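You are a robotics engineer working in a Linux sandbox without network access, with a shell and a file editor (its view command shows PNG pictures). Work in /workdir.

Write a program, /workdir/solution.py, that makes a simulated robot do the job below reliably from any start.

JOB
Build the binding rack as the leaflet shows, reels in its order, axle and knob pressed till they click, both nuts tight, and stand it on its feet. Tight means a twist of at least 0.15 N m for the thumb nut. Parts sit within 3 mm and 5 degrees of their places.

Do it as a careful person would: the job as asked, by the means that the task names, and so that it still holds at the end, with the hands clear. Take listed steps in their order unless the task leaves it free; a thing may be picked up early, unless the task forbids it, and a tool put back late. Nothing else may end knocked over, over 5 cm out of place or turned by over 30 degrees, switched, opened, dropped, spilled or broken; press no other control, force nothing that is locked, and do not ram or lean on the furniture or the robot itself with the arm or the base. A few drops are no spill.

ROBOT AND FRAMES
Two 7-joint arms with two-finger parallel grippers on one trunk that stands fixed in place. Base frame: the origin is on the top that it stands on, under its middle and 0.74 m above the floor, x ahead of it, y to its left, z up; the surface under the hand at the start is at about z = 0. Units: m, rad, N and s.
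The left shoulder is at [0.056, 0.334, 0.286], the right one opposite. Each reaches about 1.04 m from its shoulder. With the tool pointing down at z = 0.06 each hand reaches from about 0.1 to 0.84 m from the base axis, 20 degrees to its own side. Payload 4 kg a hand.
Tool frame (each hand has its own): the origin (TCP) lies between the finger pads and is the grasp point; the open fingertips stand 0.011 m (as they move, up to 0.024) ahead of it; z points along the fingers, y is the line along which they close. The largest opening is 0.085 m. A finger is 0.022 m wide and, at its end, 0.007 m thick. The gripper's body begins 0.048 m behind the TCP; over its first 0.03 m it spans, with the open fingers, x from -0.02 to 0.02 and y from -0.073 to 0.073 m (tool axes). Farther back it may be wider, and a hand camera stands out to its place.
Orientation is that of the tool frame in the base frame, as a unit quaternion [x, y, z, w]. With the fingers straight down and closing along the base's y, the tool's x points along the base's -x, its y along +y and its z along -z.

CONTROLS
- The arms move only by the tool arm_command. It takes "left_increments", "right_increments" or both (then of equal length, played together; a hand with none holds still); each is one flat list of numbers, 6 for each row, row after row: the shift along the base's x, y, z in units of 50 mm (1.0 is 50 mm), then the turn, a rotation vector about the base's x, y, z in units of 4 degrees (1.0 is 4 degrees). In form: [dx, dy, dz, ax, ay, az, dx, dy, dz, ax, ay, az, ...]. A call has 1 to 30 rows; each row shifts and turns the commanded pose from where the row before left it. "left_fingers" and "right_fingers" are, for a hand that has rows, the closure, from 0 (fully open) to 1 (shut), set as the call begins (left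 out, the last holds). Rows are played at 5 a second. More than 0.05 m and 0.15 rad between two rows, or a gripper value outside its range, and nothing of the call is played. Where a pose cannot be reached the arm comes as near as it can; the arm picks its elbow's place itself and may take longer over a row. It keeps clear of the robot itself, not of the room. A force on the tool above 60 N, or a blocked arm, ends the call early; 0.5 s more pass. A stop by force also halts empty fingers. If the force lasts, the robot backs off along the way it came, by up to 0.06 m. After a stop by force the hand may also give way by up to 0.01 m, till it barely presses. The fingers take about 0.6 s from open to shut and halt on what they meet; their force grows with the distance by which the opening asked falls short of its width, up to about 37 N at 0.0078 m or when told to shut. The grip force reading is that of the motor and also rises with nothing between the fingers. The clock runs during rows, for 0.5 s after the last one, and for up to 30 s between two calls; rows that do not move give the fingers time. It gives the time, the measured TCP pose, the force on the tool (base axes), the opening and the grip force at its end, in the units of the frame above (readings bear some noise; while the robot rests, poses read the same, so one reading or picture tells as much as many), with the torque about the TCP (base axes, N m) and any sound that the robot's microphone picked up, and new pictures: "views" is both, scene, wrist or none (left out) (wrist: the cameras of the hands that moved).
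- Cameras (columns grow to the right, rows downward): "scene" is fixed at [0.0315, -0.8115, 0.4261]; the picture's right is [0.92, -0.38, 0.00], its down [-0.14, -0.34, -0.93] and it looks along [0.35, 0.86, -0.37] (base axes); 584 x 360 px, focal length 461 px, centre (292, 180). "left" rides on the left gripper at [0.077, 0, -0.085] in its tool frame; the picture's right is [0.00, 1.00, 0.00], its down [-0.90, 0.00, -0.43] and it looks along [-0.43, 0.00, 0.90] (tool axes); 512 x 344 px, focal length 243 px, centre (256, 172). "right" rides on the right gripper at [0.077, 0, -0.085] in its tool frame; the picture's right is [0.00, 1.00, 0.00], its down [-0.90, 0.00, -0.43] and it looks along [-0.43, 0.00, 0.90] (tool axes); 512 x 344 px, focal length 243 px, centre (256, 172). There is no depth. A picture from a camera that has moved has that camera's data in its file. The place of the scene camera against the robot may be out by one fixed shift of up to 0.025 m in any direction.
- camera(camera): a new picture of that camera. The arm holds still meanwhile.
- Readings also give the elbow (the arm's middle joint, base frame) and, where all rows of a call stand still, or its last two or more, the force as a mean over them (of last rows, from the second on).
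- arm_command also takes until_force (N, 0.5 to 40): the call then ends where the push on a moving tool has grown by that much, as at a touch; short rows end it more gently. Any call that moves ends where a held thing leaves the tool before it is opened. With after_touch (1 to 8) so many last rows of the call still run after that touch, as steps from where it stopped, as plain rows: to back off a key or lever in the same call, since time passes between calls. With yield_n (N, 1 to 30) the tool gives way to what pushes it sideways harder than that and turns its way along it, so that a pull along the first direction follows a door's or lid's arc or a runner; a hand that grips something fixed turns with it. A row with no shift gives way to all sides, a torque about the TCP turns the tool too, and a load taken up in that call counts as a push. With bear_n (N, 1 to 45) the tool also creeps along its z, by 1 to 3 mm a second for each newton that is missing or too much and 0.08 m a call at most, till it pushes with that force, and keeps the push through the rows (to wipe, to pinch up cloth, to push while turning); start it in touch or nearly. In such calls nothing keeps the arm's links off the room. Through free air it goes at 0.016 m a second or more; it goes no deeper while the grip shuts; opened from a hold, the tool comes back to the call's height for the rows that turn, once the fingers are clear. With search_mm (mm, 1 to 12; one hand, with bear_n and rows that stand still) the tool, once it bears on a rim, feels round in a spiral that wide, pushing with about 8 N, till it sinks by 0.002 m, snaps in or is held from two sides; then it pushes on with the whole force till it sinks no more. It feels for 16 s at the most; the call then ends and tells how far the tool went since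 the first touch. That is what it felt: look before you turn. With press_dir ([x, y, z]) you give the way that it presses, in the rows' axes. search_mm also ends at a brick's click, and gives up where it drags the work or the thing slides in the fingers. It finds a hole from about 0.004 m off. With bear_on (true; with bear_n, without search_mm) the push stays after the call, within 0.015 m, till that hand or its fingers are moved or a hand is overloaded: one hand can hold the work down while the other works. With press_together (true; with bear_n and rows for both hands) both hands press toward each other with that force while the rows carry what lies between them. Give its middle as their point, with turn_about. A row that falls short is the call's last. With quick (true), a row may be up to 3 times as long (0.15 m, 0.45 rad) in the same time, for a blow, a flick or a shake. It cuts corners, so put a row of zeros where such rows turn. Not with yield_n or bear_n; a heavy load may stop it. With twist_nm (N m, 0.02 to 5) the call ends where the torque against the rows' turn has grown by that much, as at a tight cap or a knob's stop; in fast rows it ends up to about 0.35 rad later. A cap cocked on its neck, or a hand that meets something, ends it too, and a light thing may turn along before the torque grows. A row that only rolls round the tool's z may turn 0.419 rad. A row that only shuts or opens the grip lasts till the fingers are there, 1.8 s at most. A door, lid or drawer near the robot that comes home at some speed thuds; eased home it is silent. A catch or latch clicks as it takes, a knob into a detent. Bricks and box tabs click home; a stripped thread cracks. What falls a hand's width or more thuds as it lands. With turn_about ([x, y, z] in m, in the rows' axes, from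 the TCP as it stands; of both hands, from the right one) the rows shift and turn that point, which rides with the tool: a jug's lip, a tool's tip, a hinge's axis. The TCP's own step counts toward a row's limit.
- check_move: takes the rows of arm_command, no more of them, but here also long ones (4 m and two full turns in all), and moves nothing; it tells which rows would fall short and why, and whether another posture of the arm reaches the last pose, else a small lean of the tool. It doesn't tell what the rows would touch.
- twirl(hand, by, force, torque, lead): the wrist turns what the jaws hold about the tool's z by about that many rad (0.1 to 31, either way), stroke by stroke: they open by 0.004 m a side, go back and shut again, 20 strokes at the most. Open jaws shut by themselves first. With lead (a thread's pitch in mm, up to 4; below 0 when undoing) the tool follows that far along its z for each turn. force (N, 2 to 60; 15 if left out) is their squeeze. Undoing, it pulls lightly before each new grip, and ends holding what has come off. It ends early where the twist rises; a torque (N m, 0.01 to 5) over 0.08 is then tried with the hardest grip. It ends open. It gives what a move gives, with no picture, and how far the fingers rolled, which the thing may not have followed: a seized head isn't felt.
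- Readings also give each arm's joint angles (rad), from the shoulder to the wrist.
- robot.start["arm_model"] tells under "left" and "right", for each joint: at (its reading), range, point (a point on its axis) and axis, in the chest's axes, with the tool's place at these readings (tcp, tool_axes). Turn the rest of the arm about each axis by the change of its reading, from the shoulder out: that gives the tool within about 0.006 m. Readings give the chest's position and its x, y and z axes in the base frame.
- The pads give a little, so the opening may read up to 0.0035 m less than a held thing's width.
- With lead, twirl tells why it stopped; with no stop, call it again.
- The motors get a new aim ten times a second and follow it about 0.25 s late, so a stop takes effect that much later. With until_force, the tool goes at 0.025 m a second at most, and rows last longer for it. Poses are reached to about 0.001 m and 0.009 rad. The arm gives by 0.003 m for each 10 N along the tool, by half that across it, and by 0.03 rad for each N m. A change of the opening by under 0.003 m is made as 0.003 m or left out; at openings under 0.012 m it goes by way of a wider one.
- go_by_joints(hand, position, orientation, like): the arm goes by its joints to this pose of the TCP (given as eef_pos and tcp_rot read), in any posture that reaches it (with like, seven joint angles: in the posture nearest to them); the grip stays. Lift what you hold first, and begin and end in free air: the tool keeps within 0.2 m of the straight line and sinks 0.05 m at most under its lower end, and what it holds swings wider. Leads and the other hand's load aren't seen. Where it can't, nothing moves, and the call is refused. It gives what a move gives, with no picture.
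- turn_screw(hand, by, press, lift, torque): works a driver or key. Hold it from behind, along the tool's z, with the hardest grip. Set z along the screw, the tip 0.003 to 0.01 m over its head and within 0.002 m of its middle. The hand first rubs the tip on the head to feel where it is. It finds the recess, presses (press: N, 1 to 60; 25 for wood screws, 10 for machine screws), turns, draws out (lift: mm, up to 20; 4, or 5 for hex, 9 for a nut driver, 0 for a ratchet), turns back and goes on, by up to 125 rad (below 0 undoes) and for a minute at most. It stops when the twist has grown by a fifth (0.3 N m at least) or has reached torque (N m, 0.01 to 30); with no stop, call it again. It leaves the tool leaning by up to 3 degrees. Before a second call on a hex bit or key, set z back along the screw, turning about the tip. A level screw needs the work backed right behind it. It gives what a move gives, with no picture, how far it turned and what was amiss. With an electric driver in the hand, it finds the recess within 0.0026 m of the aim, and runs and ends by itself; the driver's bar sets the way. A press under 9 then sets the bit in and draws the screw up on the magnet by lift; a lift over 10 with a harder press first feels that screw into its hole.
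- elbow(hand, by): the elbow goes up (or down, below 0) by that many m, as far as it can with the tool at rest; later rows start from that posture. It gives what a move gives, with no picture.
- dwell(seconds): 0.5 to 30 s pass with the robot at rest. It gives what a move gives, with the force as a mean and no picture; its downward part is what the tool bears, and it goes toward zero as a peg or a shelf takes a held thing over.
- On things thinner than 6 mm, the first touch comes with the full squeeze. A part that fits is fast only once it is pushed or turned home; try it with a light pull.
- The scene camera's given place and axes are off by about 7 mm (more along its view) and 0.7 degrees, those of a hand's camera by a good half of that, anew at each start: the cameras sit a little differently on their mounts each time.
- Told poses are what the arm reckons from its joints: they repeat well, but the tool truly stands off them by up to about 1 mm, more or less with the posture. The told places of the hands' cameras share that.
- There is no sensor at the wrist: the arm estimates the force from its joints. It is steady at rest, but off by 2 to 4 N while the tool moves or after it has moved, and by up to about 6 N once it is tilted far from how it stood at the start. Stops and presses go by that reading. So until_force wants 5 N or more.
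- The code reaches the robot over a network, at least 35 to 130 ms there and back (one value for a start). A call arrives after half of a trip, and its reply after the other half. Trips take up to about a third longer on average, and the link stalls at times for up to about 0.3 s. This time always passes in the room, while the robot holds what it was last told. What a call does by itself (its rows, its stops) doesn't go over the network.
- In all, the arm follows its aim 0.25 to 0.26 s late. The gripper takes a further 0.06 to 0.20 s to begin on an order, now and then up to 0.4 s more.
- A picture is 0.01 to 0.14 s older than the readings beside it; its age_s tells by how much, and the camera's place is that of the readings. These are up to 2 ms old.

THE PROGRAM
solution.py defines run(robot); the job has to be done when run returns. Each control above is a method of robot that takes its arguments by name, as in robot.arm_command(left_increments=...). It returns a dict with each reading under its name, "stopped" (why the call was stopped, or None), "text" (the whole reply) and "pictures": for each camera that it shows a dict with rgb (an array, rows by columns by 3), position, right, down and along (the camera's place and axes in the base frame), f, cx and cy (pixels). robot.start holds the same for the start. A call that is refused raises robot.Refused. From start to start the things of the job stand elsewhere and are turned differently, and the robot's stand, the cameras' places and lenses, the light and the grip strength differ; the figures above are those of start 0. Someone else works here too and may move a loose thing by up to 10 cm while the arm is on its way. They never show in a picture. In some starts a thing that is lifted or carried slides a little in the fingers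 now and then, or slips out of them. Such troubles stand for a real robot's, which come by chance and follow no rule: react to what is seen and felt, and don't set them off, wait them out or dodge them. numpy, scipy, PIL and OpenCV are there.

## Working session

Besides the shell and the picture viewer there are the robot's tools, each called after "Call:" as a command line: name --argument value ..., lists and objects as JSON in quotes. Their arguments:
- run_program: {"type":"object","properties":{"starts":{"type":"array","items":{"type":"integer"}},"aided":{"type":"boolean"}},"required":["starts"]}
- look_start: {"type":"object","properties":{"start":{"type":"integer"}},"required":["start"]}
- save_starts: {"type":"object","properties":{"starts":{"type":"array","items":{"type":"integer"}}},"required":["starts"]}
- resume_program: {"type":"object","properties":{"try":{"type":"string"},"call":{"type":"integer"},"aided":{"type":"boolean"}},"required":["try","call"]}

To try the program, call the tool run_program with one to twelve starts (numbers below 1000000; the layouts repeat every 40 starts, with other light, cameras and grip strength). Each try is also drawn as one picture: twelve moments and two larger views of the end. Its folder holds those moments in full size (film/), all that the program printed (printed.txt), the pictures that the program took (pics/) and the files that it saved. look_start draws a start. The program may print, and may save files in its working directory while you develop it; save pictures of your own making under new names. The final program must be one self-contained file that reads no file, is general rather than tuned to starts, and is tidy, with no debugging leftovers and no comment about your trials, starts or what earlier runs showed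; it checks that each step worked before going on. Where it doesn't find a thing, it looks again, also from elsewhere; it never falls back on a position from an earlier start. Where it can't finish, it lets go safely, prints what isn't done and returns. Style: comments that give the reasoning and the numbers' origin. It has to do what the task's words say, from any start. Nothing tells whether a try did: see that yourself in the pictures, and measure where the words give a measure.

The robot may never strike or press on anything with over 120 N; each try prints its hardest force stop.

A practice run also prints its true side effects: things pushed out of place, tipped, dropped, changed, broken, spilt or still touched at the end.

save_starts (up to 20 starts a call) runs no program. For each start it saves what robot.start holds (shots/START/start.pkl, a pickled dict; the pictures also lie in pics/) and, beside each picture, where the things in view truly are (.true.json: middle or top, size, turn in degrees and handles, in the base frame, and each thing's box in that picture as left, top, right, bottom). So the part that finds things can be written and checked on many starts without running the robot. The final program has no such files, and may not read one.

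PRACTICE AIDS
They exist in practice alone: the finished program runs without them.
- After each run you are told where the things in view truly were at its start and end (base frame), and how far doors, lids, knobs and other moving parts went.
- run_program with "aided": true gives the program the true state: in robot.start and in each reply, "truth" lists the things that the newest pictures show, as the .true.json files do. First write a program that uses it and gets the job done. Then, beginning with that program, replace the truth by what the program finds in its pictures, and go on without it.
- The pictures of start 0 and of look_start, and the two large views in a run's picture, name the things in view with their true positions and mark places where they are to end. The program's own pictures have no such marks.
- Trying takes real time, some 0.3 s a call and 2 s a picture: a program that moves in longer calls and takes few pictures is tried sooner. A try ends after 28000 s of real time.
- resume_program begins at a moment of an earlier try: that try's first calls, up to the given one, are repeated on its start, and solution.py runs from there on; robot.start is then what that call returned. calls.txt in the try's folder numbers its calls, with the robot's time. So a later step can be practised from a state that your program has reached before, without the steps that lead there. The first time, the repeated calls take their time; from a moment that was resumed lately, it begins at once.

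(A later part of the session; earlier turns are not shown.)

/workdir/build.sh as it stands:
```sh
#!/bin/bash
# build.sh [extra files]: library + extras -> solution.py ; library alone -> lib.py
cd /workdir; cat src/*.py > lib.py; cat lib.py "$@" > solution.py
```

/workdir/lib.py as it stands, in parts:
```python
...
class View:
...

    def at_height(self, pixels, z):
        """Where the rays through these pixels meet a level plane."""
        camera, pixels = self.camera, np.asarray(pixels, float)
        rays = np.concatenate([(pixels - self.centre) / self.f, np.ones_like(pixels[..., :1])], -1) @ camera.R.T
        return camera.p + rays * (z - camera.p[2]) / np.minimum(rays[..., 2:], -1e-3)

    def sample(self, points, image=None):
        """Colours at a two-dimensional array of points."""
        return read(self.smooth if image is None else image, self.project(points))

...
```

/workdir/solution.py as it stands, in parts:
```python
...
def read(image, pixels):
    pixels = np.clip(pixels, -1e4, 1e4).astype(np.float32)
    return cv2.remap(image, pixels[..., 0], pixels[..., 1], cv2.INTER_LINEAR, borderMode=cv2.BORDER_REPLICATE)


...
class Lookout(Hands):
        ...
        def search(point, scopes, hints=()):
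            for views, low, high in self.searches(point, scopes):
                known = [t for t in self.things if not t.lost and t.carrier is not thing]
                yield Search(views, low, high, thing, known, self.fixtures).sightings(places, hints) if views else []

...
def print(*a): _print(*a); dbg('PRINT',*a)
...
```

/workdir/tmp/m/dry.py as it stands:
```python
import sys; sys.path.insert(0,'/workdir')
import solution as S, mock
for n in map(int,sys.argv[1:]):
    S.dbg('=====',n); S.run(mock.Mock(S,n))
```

```bash
cd /workdir && cat src/i_handle.py
```

```text
# ----------------------------------------------------------------------- taking and placing
# How far above a thing's underside the fingertips end. The axle is held so deep that the
# palm is right over its end, and can push it.
GRIP_LOW = {'spacer': 0.0018, 'reel': 0.005, 'sleeve': 0.060, 'nut': 0.003, 'knob': 0.005,
            'axle': 0.143, 'frame': 0.0025, 'cheek': 0.0025}
# Leans of the hand in degrees, first the usual ones. At 38 the wrist clears the shaft while
# the camera, underneath, still clears the bench. Below 0 the camera is on top.
USUAL_LEANS = {'axle': (0,), 'cheek': (0, 25, -25), 'nut': (0, 38), 'knob': (0, 38)}
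MORE_LEANS = (48, 28, 18, 9, -12, -25, -40, -60)
SPARE_OPENING = 0.014
EASY = 1.5       # a way that costs more comes close to things or to the joints' ends


class Grip:
    """One way for the fingers to hold a thing: the tool's pose in the thing's own frame.

    The upright through point runs through the middle of the pads' square ends.
    """

    def __init__(self, kind, lean, point=(0, 0, 0), side=0, width=None, low=None):
        self.lean, self.width = np.radians(lean), width or 2 * TURNED[kind][0]
        R = tool_axes(np.radians(side), self.lean)
        height = (low or GRIP_LOW[kind]) + FINGER_HALF * (np.cos(self.lean) + abs(np.sin(self.lean)))
        self.pose = Pose(point + height * Z - R[:, 2] * (finger_reach(self.width) - FINGER_HALF), R)
        self.opening = self.width + SPARE_OPENING


def grips(thing, leans):
    """Round parts are taken across; the cheek across its stem, or across one end of its bar."""
    if thing.kind == 'cheek':
        stem = [((0, -0.035, 0), side, 2 * STEM_HALF) for side in (90, -90)]
        bar = [((x, RODS[0, 1], 0), side, BAR_TOP - FOOT) for x in (-0.038, 0.038) for side in (0, 180)]
        return [Grip('cheek', lean, *place) for lean in leans for place in stem + bar]
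    if not thing.fallen:
        return [Grip(thing.kind, lean) for lean in leans]
    # On a fallen part the pads' corners (16 mm from their middle) have to stay off the bench.
    # That leaves a flat ring little pad, unless they reach past its underside.
    point = max(0, 0.0172 - resting_poses(thing.kind, True)[0].at(thing.height / 2 * Z)[2]) * X
    low = {'spacer': -0.003, 'nut': -0.002, 'knob': 0.001, 'axle': 0.1}.get(thing.kind)
    return [Grip(thing.kind, lean, point, low=low) for lean in leans if lean > 30]


def rescue_grips(thing):
    """(cost, grip) for a part however it lies: the fingers close level, with little to spare."""
    if thing.kind == 'cheek':
        return [(abs(grip.lean), grip) for grip in grips(thing, (0, 25, -25, 45, -45))]
    (radius, height, _), axis = TURNED[thing.kind], thing.pose.R[:, 2]
    tilt, along, long = np.hypot(*axis[:2]), np.degrees(heading(axis)), height > 0.05
    # The pads close within 20 degrees of square to its axis or, on its faces, of along it.
    sides = [(along + side, 2 * radius) for side in range(0, 360, 10)
             if tilt * abs(np.sin(np.radians(side))) < (0.1 if long else 0.34)]
    sides += [(along + side, height) for side in (90, -90) if tilt > 0.94 and not long]
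    depth = radius if long and tilt > 0.5 else radius * tilt + height / 2 * abs(axis[2])
    # The fingertips go past its middle or, if it is about upright, at least 5 mm past its top.
    # The axle is so thin that they had better go past its underside.
    lows = [(0, max(0.002, depth - FINGER_HALF)), (0.8, depth + height / 2 - 0.005 - 0.015 * long)]
    if tilt > 0.34:
        lows = [(0, -0.005), (0.3, -0.0002), (0.8, 0.0013)] if thing.kind == 'axle' else lows[:1]
    found = []
    for (side, width), lean, shift, (cost, low) in itertools.product(
            sides, (0, 18, -18, 35, -35, 50, -50, -65), (0, 0.5, -0.5, 1, -1), lows):
        offset = shift * (min(0.4 * height, 0.065) * axis if long else 0.008 * level(np.radians(side)))
        grip = Grip(thing.kind, lean, thing.middle + offset - depth * Z, side, width, low)
        grip.pose, grip.opening = thing.pose.inverse() @ grip.pose, width + 0.008
        # It would squirt out unless the pads cover 3 mm of the line that they press on.
        across, _, ahead = grip.pose.local(np.outer(np.arange(0, height, 0.001), Z)).T
        if width != height and ((abs(across) < FINGER_HALF - 0.001) & (ahead < finger_reach(width) - 0.001)).sum() < 3:
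            continue
        # It can be stood upright afterwards only if the fingers point partly along its axis.
        skew, lengthwise = abs(grip.pose.R[2, 1]), -grip.pose.R[2, 2]
        lengthwise = {'axle': 1, 'knob': lengthwise}.get(thing.kind, abs(lengthwise))
        found.append((cost + 0.5 * abs(grip.lean) + 0.2 * abs(shift) + 12 * np.linalg.norm(offset)
                      + 3 * min(skew, 1 - skew) + 1.5 * (lengthwise < 0.5) + 4 * max(0, -lengthwise), grip))
    return found


def approaches(at):
    """(cost, poses) that lead to a grip, through a pose to look from and one just over it.

    Under something, or close by it, a leaning hand can also come in at a slant.
    """
    near, nearer = at.raised(0.045), at.raised(0.012)
    return [(0, [near.moved(0.085 * Z + 0.05 * backward(at)), near, at]),
            (0.6, [nearer.moved(-0.12 * at.R[:, 2]), nearer, at])][:1 + (at.R[2, 2] > -0.9)]


def spins(kind):
    """The turns about its axis that leave a thing as it is."""
    return [lying(0 * Z, yaw) for yaw in np.radians(np.arange(0, 360, 15) if kind in TURNED else [0])]


def backward(tool):
    """The level part of the way from the fingers to the wrist."""
    return flat(-tool.R[:, 2])


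class Place:
    """Where a part is to go: a seat on a carrier, or (None) a pose on the bench.

    rise is how far over that seat it meets the shaft or hole that it goes onto. It is
    there once it has come down to within slack of the seat.
    """

    def __init__(self, carrier, seat, rise=0.0, slack=0.008):
        self.carrier, self.seat, self.rise, self.slack = carrier, seat, rise, slack

    @property
    def pose(self):
        return self.carrier.pose @ self.seat if self.carrier else self.seat


class Handler(Lookout):
    """Takes parts up and puts them down, looking before each touch."""

    def take_ways(self, hand, thing, grip):
        """Ways to a grip on a part, from any side that is as good as another."""
        alike = [thing.pose @ spin for spin in spins(thing.kind)]
        if thing.fallen:
            alike = [thing.pose] + [flipped(thing.pose, thing)] * (thing.kind not in ONE_WAY)
        options = [(cost, poses, grip) for pose in alike
                   for cost, poses in approaches(pose @ grip.pose)[:1 if thing.carrier else 2]]
        return self.ways(hand, options, opening=grip.opening, load=(thing, grip.pose.inverse()),
                         mate=thing.carrier, others=self.at_home(other(hand)))

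    def put_ways(self, hand, thing, hold, opening, place):
        """Ways through a pose to look from, one over the place, and the place itself."""
        options = []
        for spin in spins(thing.kind):
            at = place.pose @ spin @ hold.inverse()
            near = at.raised(place.rise + 0.018)
            # Fingers that do not close level would let a part roll off the lower one.
            options += [(cost + 5 * abs(at.R[2, 1]), [near.moved(0.02 * Z + back * backward(at)), near, at], None)
                        for cost, back in ((0, 0.12), (0.5, 0.03)) if at.R[2, 2] < -0.3]
        return self.ways(hand, options, opening=opening, load=(thing, hold), mate=place.carrier,
                         others=self.at_home(other(hand)))

    def leads_to(self, way):
        """Whether a path leads to the start of a way, with both arms setting out from home."""
        room = self.room(way.hand, way.tag.opening, others=self.at_home(other(way.hand)) + (0, 0, 0, 0.02))
        return room.path(self.homes[way.hand].q, way.q, self.mishaps) is not None

    def plans(self, parts, place):
        """Yield (part, way to take it) for grips that also serve at the place, the best first."""
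        for leans in (USUAL_LEANS.get(parts[0].kind, (38, 0)), MORE_LEANS):
            ranked, puts = [], {}
            for hand, part in itertools.product(HANDS, parts):
                for k, grip in enumerate(grips(part, leans)):
                    key = hand, k, part.fallen
                    if key not in puts:
                        puts[key] = self.put_ways(hand, part, grip.pose.inverse(), grip.opening, place)
                    ranked += [(puts[key][0].cost + way.cost + abs(grip.lean) + part.fallen + 0.3 * rank, part, way)
                               for rank, way in enumerate(puts[key] and self.take_ways(hand, part, grip)[:3])]
            for _, part, way in sorted(ranked, key=lambda entry: entry[0])[:8]:
                if self.leads_to(way):
                    yield part, way

    def approach(self, way):
        """Bring an empty hand to the start of a way, with the other one out of the way; False if it cannot."""
        self.go_home(other(way.hand))
        self.set_opening(way.hand, way.tag.opening)
        if self.travel(way.hand, way.q):
            return True
        self.go_home(way.hand)
        return self.travel(way.hand, way.q)

    def fetch(self, plans):
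        """Take a part by the first plan that the arm can follow; gives the hand, or None."""
        for part, way in plans:
            if self.approach(way):
                self.take(part, way)
                return way.hand
        return None

    def take(self, thing, way):
        hand, grip, expected, middle = way.hand, way.tag, thing.pose, thing.middle
        self.way_out[hand] = grip.opening, way.poses[1].p[2], way.poses[0]
        for stage in (1, 2):
            self.measure(self.look(hand), thing)
            if np.linalg.norm(thing.middle - middle) > 0.012:
                raise Trouble(f'the {thing.name} has been moved')
            # A round part has a heading worth following only once it has fallen over.
            pose = thing.pose if thing.kind in BOARDS or thing.fallen else expected.moved(thing.middle - middle)
            _, near, at = (pose @ expected.inverse() @ planned for planned in way.poses)
            self.move(hand, near if stage == 1 else at.raised(0.012))
        if self.move(hand, at, step=0.004, touch=TOUCH + 3):
            thing.lost = True
            raise Trouble(f'the fingers met something at the {thing.name}')
        self.settle(hand, at)
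        self.close_on(hand, thing, grip)
        thing.put_on(None, at @ grip.pose.inverse())
        thing.askew, thing.mishaps = False, 0
        self.held[hand], self.hold[hand] = thing, self.pose(hand).inverse() @ thing.pose
        self.withdraw(hand)

    def close_on(self, hand, thing, grip, opening=0):
        self.set_opening(hand, opening)
        thing.gripped = self.opening(hand)
        if not -0.004 < thing.gripped - grip.width < 0.003:
            # A nut that is a turn or more down its thread can only stray with the frame.
            (thing.carrier if thing.turned > 2 * np.pi else thing).lost = True
            raise Trouble(f'the fingers did not close on the {thing.name}')

    def tool_for(self, hand, target):
        """The tool's pose, nearest to how it stands, that has the held thing at a target."""
        thing = self.held[hand]
        R = swing(thing.pose.R[:, 2], target.R[:, 2]) @ thing.pose.R if thing.kind in TURNED else target.R
        return Pose(target.p, R) @ self.hold[hand].inverse()

    def bring(self, hand, place):
        """Carry the held part to where it can be lowered onto a place, and measure both."""
        thing = self.held[hand]
        opening = thing.gripped + SPARE_OPENING
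        self.go_home(other(hand))
        for _ in range(3):
            hold, target = self.hold[hand], place.pose
            way = self.reach(self.put_ways(hand, thing, hold, opening, place))
            if not way:
                raise Trouble(f'no free way leads to the place for the {thing.name}')
            view = self.look(hand)
            # The hand's own camera looks along the axle, and cannot tell well if that has swung between the pads.
            swings = thing.kind == 'axle' and (thing.mishaps or hold.R[2, 2] > -0.95)
            self.measure_hold([view] + (self.side_views(hand) if swings else []), hand)
            if place.carrier:
                self.measure(view, place.carrier)
            # The way holds good for small changes only.
            changes = np.array([hold.distance(self.hold[hand]), target.distance(place.pose)])
            if (changes < (0.005, 0.06)).all():
                break
        # The axle reaches so far up between the fingers that they have to rise more to be clear of it.
        self.way_out[hand] = opening, way.poses[1].p[2], way.poses[0].raised(0.035 * (thing.kind == 'axle'))

    def lower(self, hand, place):
        """Lower the held part onto a place until it rests there, feeling for the way in."""
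        self.bring(hand, place)
        thing, target = self.held[hand], place.pose
        at, clicks = self.tool_for(hand, target), self.clicks
        self.move(hand, at.raised(place.rise + 0.018))
        if not (self.clicks > clicks or self.move(hand, at.raised(place.rise + 0.005), step=0.005, touch=TOUCH)):
            self.settle(hand, at.raised(place.rise + 0.005), self.hold[hand].p)
        for _ in range(6):
            down = thing.pose.p[2] - target.p[2] + place.slack + 0.002
            touched = self.clicks > clicks or self.move(hand, self.pose(hand).raised(-down), step=0.005, touch=TOUCH)
            short = thing.pose.p[2] - target.p[2]
            if not touched and short < 0.001 - place.slack:
                break
            # A part that has slid down in the fingers can click home sooner than expected.
            if short < place.slack or self.clicks > clicks:
                return
            if not place.rise or short > place.rise + 0.01:
                # Nothing should be there, and the force reading can deceive: back off and try again.
                self.move(hand, self.pose(hand).raised(0.004))
            elif not self.feel_in(hand, short > place.rise - 0.006):
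                break
        raise Trouble(f'the {thing.name} does not come to rest in its place')

    def feel_in(self, hand, on_top):
        """Hop the held part about on the rim that stopped it; tells whether it sank in.

        The doubt about the hole is a cloud of guesses. A miss discounts those near it, and
        the next hop aims where most are left. On top of a shaft the doubt is 1 to 2 mm, most
        along the camera's heading, and the bore's play takes the shaft from 0.8 mm off.
        Farther down, at the shoulder under a rod's thread, there is less of both.
        """
        thing = self.held[hand]
        rim, yaw = thing.middle, thing.pose.yaw
        # The cheek's turn counts by how far it moves its holes.
        lever = RODS[1, 0] if thing.kind == 'cheek' else 0.0
        spread, catch = ((0.0016, 0.001, 0.013 * lever), 0.0008) if on_top else ((0.0007, 0.0007, 0.008 * lever), 0.0005)
        # A second try casts wider.
        cloud = np.random.default_rng(0).normal(size=(1500, 3)) * spread * (1.5 if thing.mishaps else 1)
        guesses = lying(0 * Z, self.pose(hand).yaw).at(cloud)
        near, odds = np.linalg.norm(guesses[:, None] - guesses, axis=2) < catch, np.ones(len(guesses))
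        for hop in range(24):
            here = flat(thing.middle - rim) + wrap(thing.pose.yaw - yaw) * lever * Z
            odds[np.linalg.norm(guesses - here, axis=1) < catch] *= 0.1
            change = guesses[(near @ odds).argmax()] - here
            spin = change[2] / lever * Z if lever else 0 * Z
            shift = flat(change) + np.cross(spin, self.pose(hand).p - thing.middle)
            # Aiming 2.5 mm under the rim presses on it with some 6 N.
            rows = np.outer([0.004 if hop else 0.0015, 0.002, 0, -0.004, -0.002, 0], [0, 0, 1, 0, 0, 0])
            rows[1] += [*shift, *spin]
            stopped = self.rows(hand, rows)
            self.check_hold(hand)
            if stopped or thing.middle[2] < rim[2] - 0.0014:
                return not stopped
            # A part that creeps up in the fingers has not sunk.
            rim[2] = min(rim[2], thing.middle[2] + 0.0004)
        return False

    def let_go(self, hand, place):
        thing = self.held[hand]
        self.held[hand] = None
        thing.put_on(place.carrier, place.seat)
        thuds = self.heard['thud']
        self.withdraw(hand)
        if self.heard['thud'] > thuds:
            thing.lost = True
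            raise Trouble(f'the {thing.name} fell when it was let go')

    def free_poses(self, thing):
        """Empty places for a thing in the part of the bench that is easy to work on, the best first."""
        others = np.vstack([self.fixtures, spheres_of(
            t for t in self.things if t is not thing and t.carrier is not thing and not t.lost)])
        others = others[others[:, 2] < TIP_Z + 0.05]
        yaws = np.radians(np.arange(0, 360, 45)) if thing.kind in BOARDS else [0]
        middle, own = flat(thing.pose.local(thing.middle)), own_balls(thing.kind)[::3]
        ranked = []
        for spot, yaw in itertools.product(plane_grid(np.arange(0.2, 0.5, 0.04),
                                                      np.arange(-0.3, 0.4, 0.05)).reshape(-1, 3), yaws):
            pose = lying(spot, yaw) @ Pose(-middle)
            apart = np.linalg.norm(pose.at(own[:, :3])[:, None, :2] - others[:, :2], axis=2)
            gap = min((apart - own[:, 3:] - others[:, 3]).min(), (self.corner - spot[:2]).min() - 0.1)
            if gap > 0.015:
                # Room round it counts most; the frame should not be moved far either.
                effort = np.dot(thing.pose.distance(pose), (1, 0.04)) * (thing.kind == 'frame')
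                ranked.append((np.linalg.norm(spot - (0.33, 0.03, 0)) - 3 * min(gap, 0.09) + effort, pose))
        poses = []
        for _, pose in sorted(ranked, key=lambda entry: entry[0]):
            if all(np.dot(pose.distance(better), (1, 0.1)) > 0.06 for better in poses):
                poses.append(pose)
        return poses

    def holder_places(self, thing):
        """The empty places in the holder that would take this part."""
        holder = self.all('holder')[0]
        return [Place(holder, seat, AXLE_STUB if kind == 'axle' else PEG_TOP - HOLDER_H, 0.006)
                for kind, seat in HOLDER_SEATS
                if kind == thing.kind and all(rider.seat.distance(seat)[0] > 0.01 for rider in holder.riders)]

    def rescue_ways(self, thing):
        """Yield ways to any grip at all on a part, about the best first.

        There are thousands of grips, so they are ranked by the hand's room alone and planned in batches.
        """
        rooms = {hand: dict(mate=thing, snug=True, others=self.at_home(other(hand))) for hand in HANDS}
        choice, ranked, dice = rescue_grips(thing), [], np.random.default_rng(thing.rescues)
        for opening in {grip.opening for _, grip in choice}:
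            some = [(cost, grip, thing.pose @ grip.pose) for cost, grip in choice if grip.opening == opening]
            gaps = self.room('left', opening, **rooms['left']).line_clearance(*sample_lines([[at] for *_, at in some]))
            # After a try that failed, chance makes for another grip.
            ranked += [(cost + dice.uniform(0, 0.3 * min(thing.rescues - 1, 3)), gap, grip, at)
                       for (cost, grip, at), gap in zip(some, gaps) if gap > 0]
        ranked.sort(key=lambda entry: entry[0] + Room.tightness(entry[1]))
        for first in range(0, len(ranked), 100):
            batch, ways = ranked[first:first + 100], []
            for hand, opening in itertools.product(HANDS, {grip.opening for _, _, grip, _ in batch}):
                ways += self.ways(hand, [(cost + more, poses, grip) for cost, _, grip, at in batch
                                         if grip.opening == opening for more, poses in approaches(at)],
                                  opening=opening, **rooms[hand])
            yield from filter(self.leads_to, sorted(ways, key=lambda way: way.cost)[:4])
```

```bash
cd /workdir && ./build.sh && cat > tmp/names.py <<'EOF'
import symtable, builtins, ast, re
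src=open('solution.py').read()
top=symtable.symtable(src,'solution.py','exec')
defined={s.get_name() for s in top.get_symbols() if s.is_assigned() or s.is_imported() or s.is_namespace()}
used=set()
def walk(t):
    for s in t.get_symbols():
        if s.is_global() and s.is_referenced():
            used.add(s.get_name())
            if s.get_name() not in defined and not hasattr(builtins,s.get_name()): print('undefined',s.get_name(),'in',t.get_name())
        if t.get_type()=='function' and s.is_local() and not s.is_referenced() and not s.is_parameter() and s.get_name()!='_' and not s.get_name().startswith('.'):
            if not any(s.get_name() in [x.get_name() for x in c.get_symbols() if x.is_free()] for c in t.get_children()): print('unused local',s.get_name(),'in',t.get_name())
    for c in t.get_children(): walk(c)
walk(top)
print('unused globals',defined-used)
tree=ast.parse(src)
for c in [n for n in tree.body if isinstance(n,ast.ClassDef)]:
    for f in c.body:
        if isinstance(f,ast.FunctionDef) and not f.name.startswith('__') and not re.search(r'\.'+f.name+r'\b',src): print('unused method',c.name,f.name)
print('longest line',max(map(len,src.splitlines())), 'lines', len(src.splitlines()))
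EOF
./py tmp/names.py; grep -n -i -E "start ?[0-9]|trial|debug|truth|open\(|pickle|earlier run|TODO|practice" solution.py; grep -n "print(" solution.py; tail -5 solution.py | cat -A | tail -4
```

```text
unused local ys in slab_balls
unused local gap in hand_boxes
unused local for_hand in __init__
unused local for_load in __init__
unused local top in boxes
unused local bench in find_corner
unused local wall in find_corner
unused local tip in pad_outline
unused local half in pad_outline
unused local k in genexpr
unused local spheres in fit
unused local owner in fit
unused local mount in fit
unused local on_edge in fit
unused local side in resting_poses
unused local ratio in find_small_parts
unused local middles in votes
unused local radii in votes
unused local heights in levelled
unused local found in identify
unused local sides in look_at
unused local closing in side_views
unused local stem in grips
unused local bar in grips
unused local point in grips
unused local low in grips
unused local along in rescue_grips
unused local near in put_ways
unused local holder in holder_places
unused local dice in rescue_ways
unused local lift in shifts
unused local colour in parts_for
unused local degrees in likely_places
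unused local seat in handiest
unused globals {'side_grips', 'run'}
unused method View at_height
longest line 127 lines 2804
2760:                print('Mishap:', mishap)
2800:        print(f'Stopped: {mishap}. Not done:', ', '.join(left + ['standing the rack up']))
2802:        print('The rack is built and stands on its feet.' if job.clicks >= len(job.push_fits) else
    else:$
        print('The rack is built and stands on its feet.' if job.clicks >= len(job.push_fits) else$
              'The rack stands on its feet. Not done: the knob or the axle has come out again.')$
    job.park()$
```

```bash
cd /workdir && timeout 560 ./py tmp/dry.py 0 1003 2>&1 | tail -8 | cut -c1-200; grep -h -E '^\s*#|"""' src/b_arm.py src/f_fit.py src/g_find.py | cut -c1-160 | head -150
```

```text
0 OK cpu 47 t 516 ax:l0/0.3 sp:r38/0.2 re:r38/0.4 sp:r38/0.2 re:r38/0.2 sp:r38/0.3 re:r38/0.3 sp:r38/0.4 re:r38/0.4 sp:r38/0.5 sl:l38/0.3 sl:l38/0.1 sl:l38/0.1 sl:l38/0.1 ch:l25/0.2 nu:l0/0.5 RACK:l55
1003 OK cpu 36 t 534 ax:l0/0.2 sp:l38/0.7 re:l38/0.5 sp:l38/0.9 re:l38/1.3 sp:l38/1.0 re:l38/0.9 sp:l38/1.1 re:l38/0.9 sp:r0/0.4 sl:l38/0.2 sl:l38/0.4 sl:l0/0.2 sl:l0/0.1 ch:l25/0.6 nu:l0/0.7 RACK:l55
# ------------------------------------------------------------------- the robot's own body
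    """How far the fingertips stand ahead of the TCP.
    """
    """A box as its middle's pose and half sizes."""
    """The hand in the tool frame, measured in the other hand's pictures; fingers first."""
# The camera mast between the arms: its foot, the bracket on it and the pole leaning back.
    """Kinematics of one arm. All methods take arrays of postures or poses."""
    # Spheres along the links, as (from joint, to joint, share of the way, radius).
    # The controller swings the elbow by itself as a rolling joint passes about 2.5 rad.
    # Short of that, and of the other joints' ends, it moves the joints as little as it can.
        # Restate the model for the upright arm, where all readings are zero.
        """Joint places, joint axes and the tool's p and R."""
        """The postures nearest to q with the tool at p, R, and whether they get there."""
        """Postures with the elbow swung by swivel from its top, for a wrist bend of sign wrist.
        """
        """A cost for nearness to the joints' ends, a straight elbow and a straight wrist."""
        """Middles of the LINKS spheres, from the joint places."""
        """The whole arm as an obstacle for the other one."""
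    """What one arm has to keep clear of, and with what in its hand.
    """
        """load is a list of boxes in the tool frame. It and the fingers may come as near as
        they like to the bench and to the spheres in mates."""
        # The upper arm's root cannot shun a wall that stands close by the shoulder.
        """The hand's least clearance along each of the lines that sample_lines gives."""
        """A cost for a hand that has under 15 mm to spare."""
        """Rank ways to run through a few tool poses in straight lines.
        """
        """Postures that lead from q0 to q1 in straight joint moves, or None.
        """
            # The fingers keep pointing down, unless the wrist has to bend over to its other side.
        # Detours run through postures above the two ends, some of them straight above, and above places between.
            # A straight wrist makes the arm long, so it bends over where the elbow is folded.
    """The shortest chain of nodes from 0 to 1 in a matrix of lengths, or None."""
    """p and R at most 15 mm and 0.12 rad apart along each chain of poses."""
# --------------------------------------------------------- measuring things by their edges
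# How far a thing may be from where it is thought to be: shifts (m) and turns (rad).
    """Search across each outline point for the sharpest change of colour.
    """
    # The middle of the peak's upper half is steadier than its very top.
    """The far edges and the tips of the finger pads, in the form of Thing.outline."""
    """Move things, with their riders, till their outlines lie on the edges in the views.
    """
    # Blur makes outlines look a little wide or narrow: a seventh unknown for each thing.
        """Gains, misses, weights and owners for a piece of thing k in one view; k = -1 is the pads."""
        # An edge counts as met within 0.8 px, or close up within the 0.5 mm that parts are true to.
    """How much of a thing's outline has to be found. On a crowded frame, parts shade each other's edges."""
    """Correct one thing's pose, if most of its outline is found; None if too little is in view.
    """
    # Steel that lies on the bench mirrors it, so that one of its sides hardly shows.
# ---------------------------------------------------------------- finding things by colour
    """The picture with the bench's grey set to 100, whatever the light and the colour cast."""
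    """A patch of the bench from above, at height z: the median of the views that see it.
    """
        """Mean of values under a stencil laid on each cell, and the share of it that is seen."""
        """How much more of values lies inside a shape than round it; 0 where little is seen."""
        """How much each cell has the colour of this thing, from 0 to 1."""
        """Each cell's colour over that of the bench round it, which may lie in shadow."""
        """Cells of the local best scores, the best first."""
    """A thing's attitudes on the bench, over the origin. A fallen one has its own x up."""
    # The axle lies on its collar and its tip.
    """A turned part's pose with its ends swapped; what is its own x stays."""
    """Places where the bench shows a thing's shape and colour: (score, thing), the best first."""
    """Spacers, nuts and the knob: spots that differ from the bench round them.
    """
    """Slide the sheet's border along the wall ahead till it is white inside and darker outside."""
    """The reels' colours in their order, or None if the views leave any doubt."""
    """The share of a thing's outline that lies on edges just where it is thought to be."""
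    """Whether a thing would stand where one of these things, or sets of spheres, is."""
    """Things of these kinds that stand on the bench between two corners, besides the known.
    """
    """Where a missing thing seems to be, with a score from 0 to 1."""
    """The best sighting at each place, the best first."""
    """Looks for one missing thing between two corners, besides the known ones.
    """
    # Ranges of hue, saturation and brightness (the bench has 100); the second is for glare.
        # Whatever moved the thing may have moved its neighbours too.
        """Where a picture has the thing's colour, with bores and glints filled in."""
        """Steel has no colour of its own. It shows as a narrow mark on the bench that no known thing accounts for."""
        """For each sphere, how many views see its near side, and how many of those show the thing's colour there."""
        """Shift the fallen axle along itself to where a brass band crosses it; gives how plain that is, from 0 to 1."""
            # The band differs from the shaft 5 mm to either side, and has less blue against its green.
        # In the two views that show it best, a collar comes to 0.5 or more and a bare end to under 0.3.
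        """Fit the thing from where it is; gives how well its outline and colour show there, from 0 to 1."""
        """A sighting for the thing on one of its seats."""
        """Sightings, fitted from these poses, in which the thing could lie at rest."""
                # With all that freedom, an outline has to fit clearly better to count.
        """The height of what lies under each of some points, of all that is lower than below."""
        """The upright or fallen attitude that is nearest to a pose, on the bench under its middle."""
        """Poses, upright or fallen, in which the bench shows about the thing's shape."""
                # Its shape does not tell its ends apart; its outline does.
        """A level pose of a long part, tilted to rest as low as it can on what it lies across."""
        """Points 4 mm apart, on the bench or on something, that have the thing's colour in most
        views that see them. A fourth column has a weight, which is 1 where all those views agree."""
        """Poses in which the thing covers the most coloured points, at up to five places.
        """
        """The upright and the fallen pose nearest to a sighting, on the bench or on what is under it."""
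        """Where the thing may be, the best first.
        """
        # What seems to lie loose right at one of the seats does sit there.
    """All things of the job in a set of views, or None; calibrates the cameras on the way."""
    # Of the two cheeks, the frame is the one with rods.
    # The holder's board looks the same both ways round; the parts on it do not.
```

```bash
cd /workdir && grep -n "at_height" src/*.py exp/dev.py; cat > tmp/e99.py <<'EOF'
import re
p='/workdir/src/d_view.py'
s=open(p).read()
if 'def at_height' in s:
    a=s.index('    def at_height'); b=s.index('    def sample(')
    open(p,'w').write(s[:a]+s[b:])
EOF
./py tmp/e99.py && ./build.sh && cat > tmp/names2.py <<'EOF'
import ast, re
src=open('solution.py').read()
tree=ast.parse(src)
for f in ast.walk(tree):
    if isinstance(f,ast.FunctionDef):
        st={n.id for n in ast.walk(f) if isinstance(n,ast.Name) and isinstance(n.ctx,ast.Store)}
        ld={n.id for n in ast.walk(f) if isinstance(n,ast.Name) and isinstance(n.ctx,ast.Load)}
        args={a.arg for a in f.args.args+f.args.kwonlyargs}-{'self'}
        if (st|args)-ld-{'_'}: print(f.name,(st|args)-ld-{'_'})
attrs={n.attr for n in ast.walk(tree) if isinstance(n,ast.Attribute) and isinstance(n.ctx,ast.Store)}
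lds={n.attr for n in ast.walk(tree) if isinstance(n,ast.Attribute) and isinstance(n.ctx,ast.Load)}
print('attrs never read',attrs-lds)
EOF
./py tmp/names2.py; ./py tmp/names.py | grep -v "unused local"; cmp lib.py solution.py && md5sum solution.py
```

```text
src/d_view.py:25:    def at_height(self, pixels, z):
attrs never read {'bright'}
unused globals {'side_grips', 'run'}
longest line 127 lines 2798
e45b4fced8380f28b25923a5e8cc8b88  solution.py
```

```bash
cd /workdir && grep -n "\.bright\|side_grips" src/*.py exp/dev.py | cut -c1-170; md5sum solution.py lib.py
```

```text
src/g_find.py:30:        self.hue, self.saturation, self.bright = hsv(self.rgb)
src/j_rack.py:13:def side_grips(kind, point, headings, leans, **options):
src/j_rack.py:20:              for grip in side_grips('reel', seat.p, range(0, 181, 20), (55, 68, -55, -68), low=0.001)]
src/j_rack.py:21:SLEEVE_GRIPS = [side_grips('sleeve', rod + 0.05 * Z, range(first, first + 161, 20), (55, 68, -55, -68), low=0.01)
src/j_rack.py:23:BAR_GRIPS = [grip for sign in (-1, 1) for grip in side_grips(
src/j_rack.py:25:STEM_GRIPS = [grip for y in (-0.035, -0.01) for grip in side_grips(
e45b4fced8380f28b25923a5e8cc8b88  solution.py
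e45b4fced8380f28b25923a5e8cc8b88  lib.py
```

```bash
cd /workdir && sed -i 's/self.hue, self.saturation, self.bright = hsv(self.rgb)/self.hue, self.saturation, _ = hsv(self.rgb)/' src/g_find.py && ./build.sh && ./py tmp/names2.py && timeout 400 ./py tmp/dry.py 0 2>&1 | tail -3 | cut -c1-200; rm -rf src_old7; cp -r src src_old7; cp solution.py final_v1.py; md5sum solution.py
```

```text
attrs never read set()
0 OK cpu 47 t 516 ax:l0/0.3 sp:r38/0.2 re:r38/0.4 sp:r38/0.2 re:r38/0.2 sp:r38/0.3 re:r38/0.3 sp:r38/0.4 re:r38/0.4 sp:r38/0.5 sl:l38/0.3 sl:l38/0.1 sl:l38/0.1 sl:l38/0.1 ch:l25/0.2 nu:l0/0.5 RACK:l55
917f28f56173adeb8ee8929dd2eb0fa4  solution.py
```

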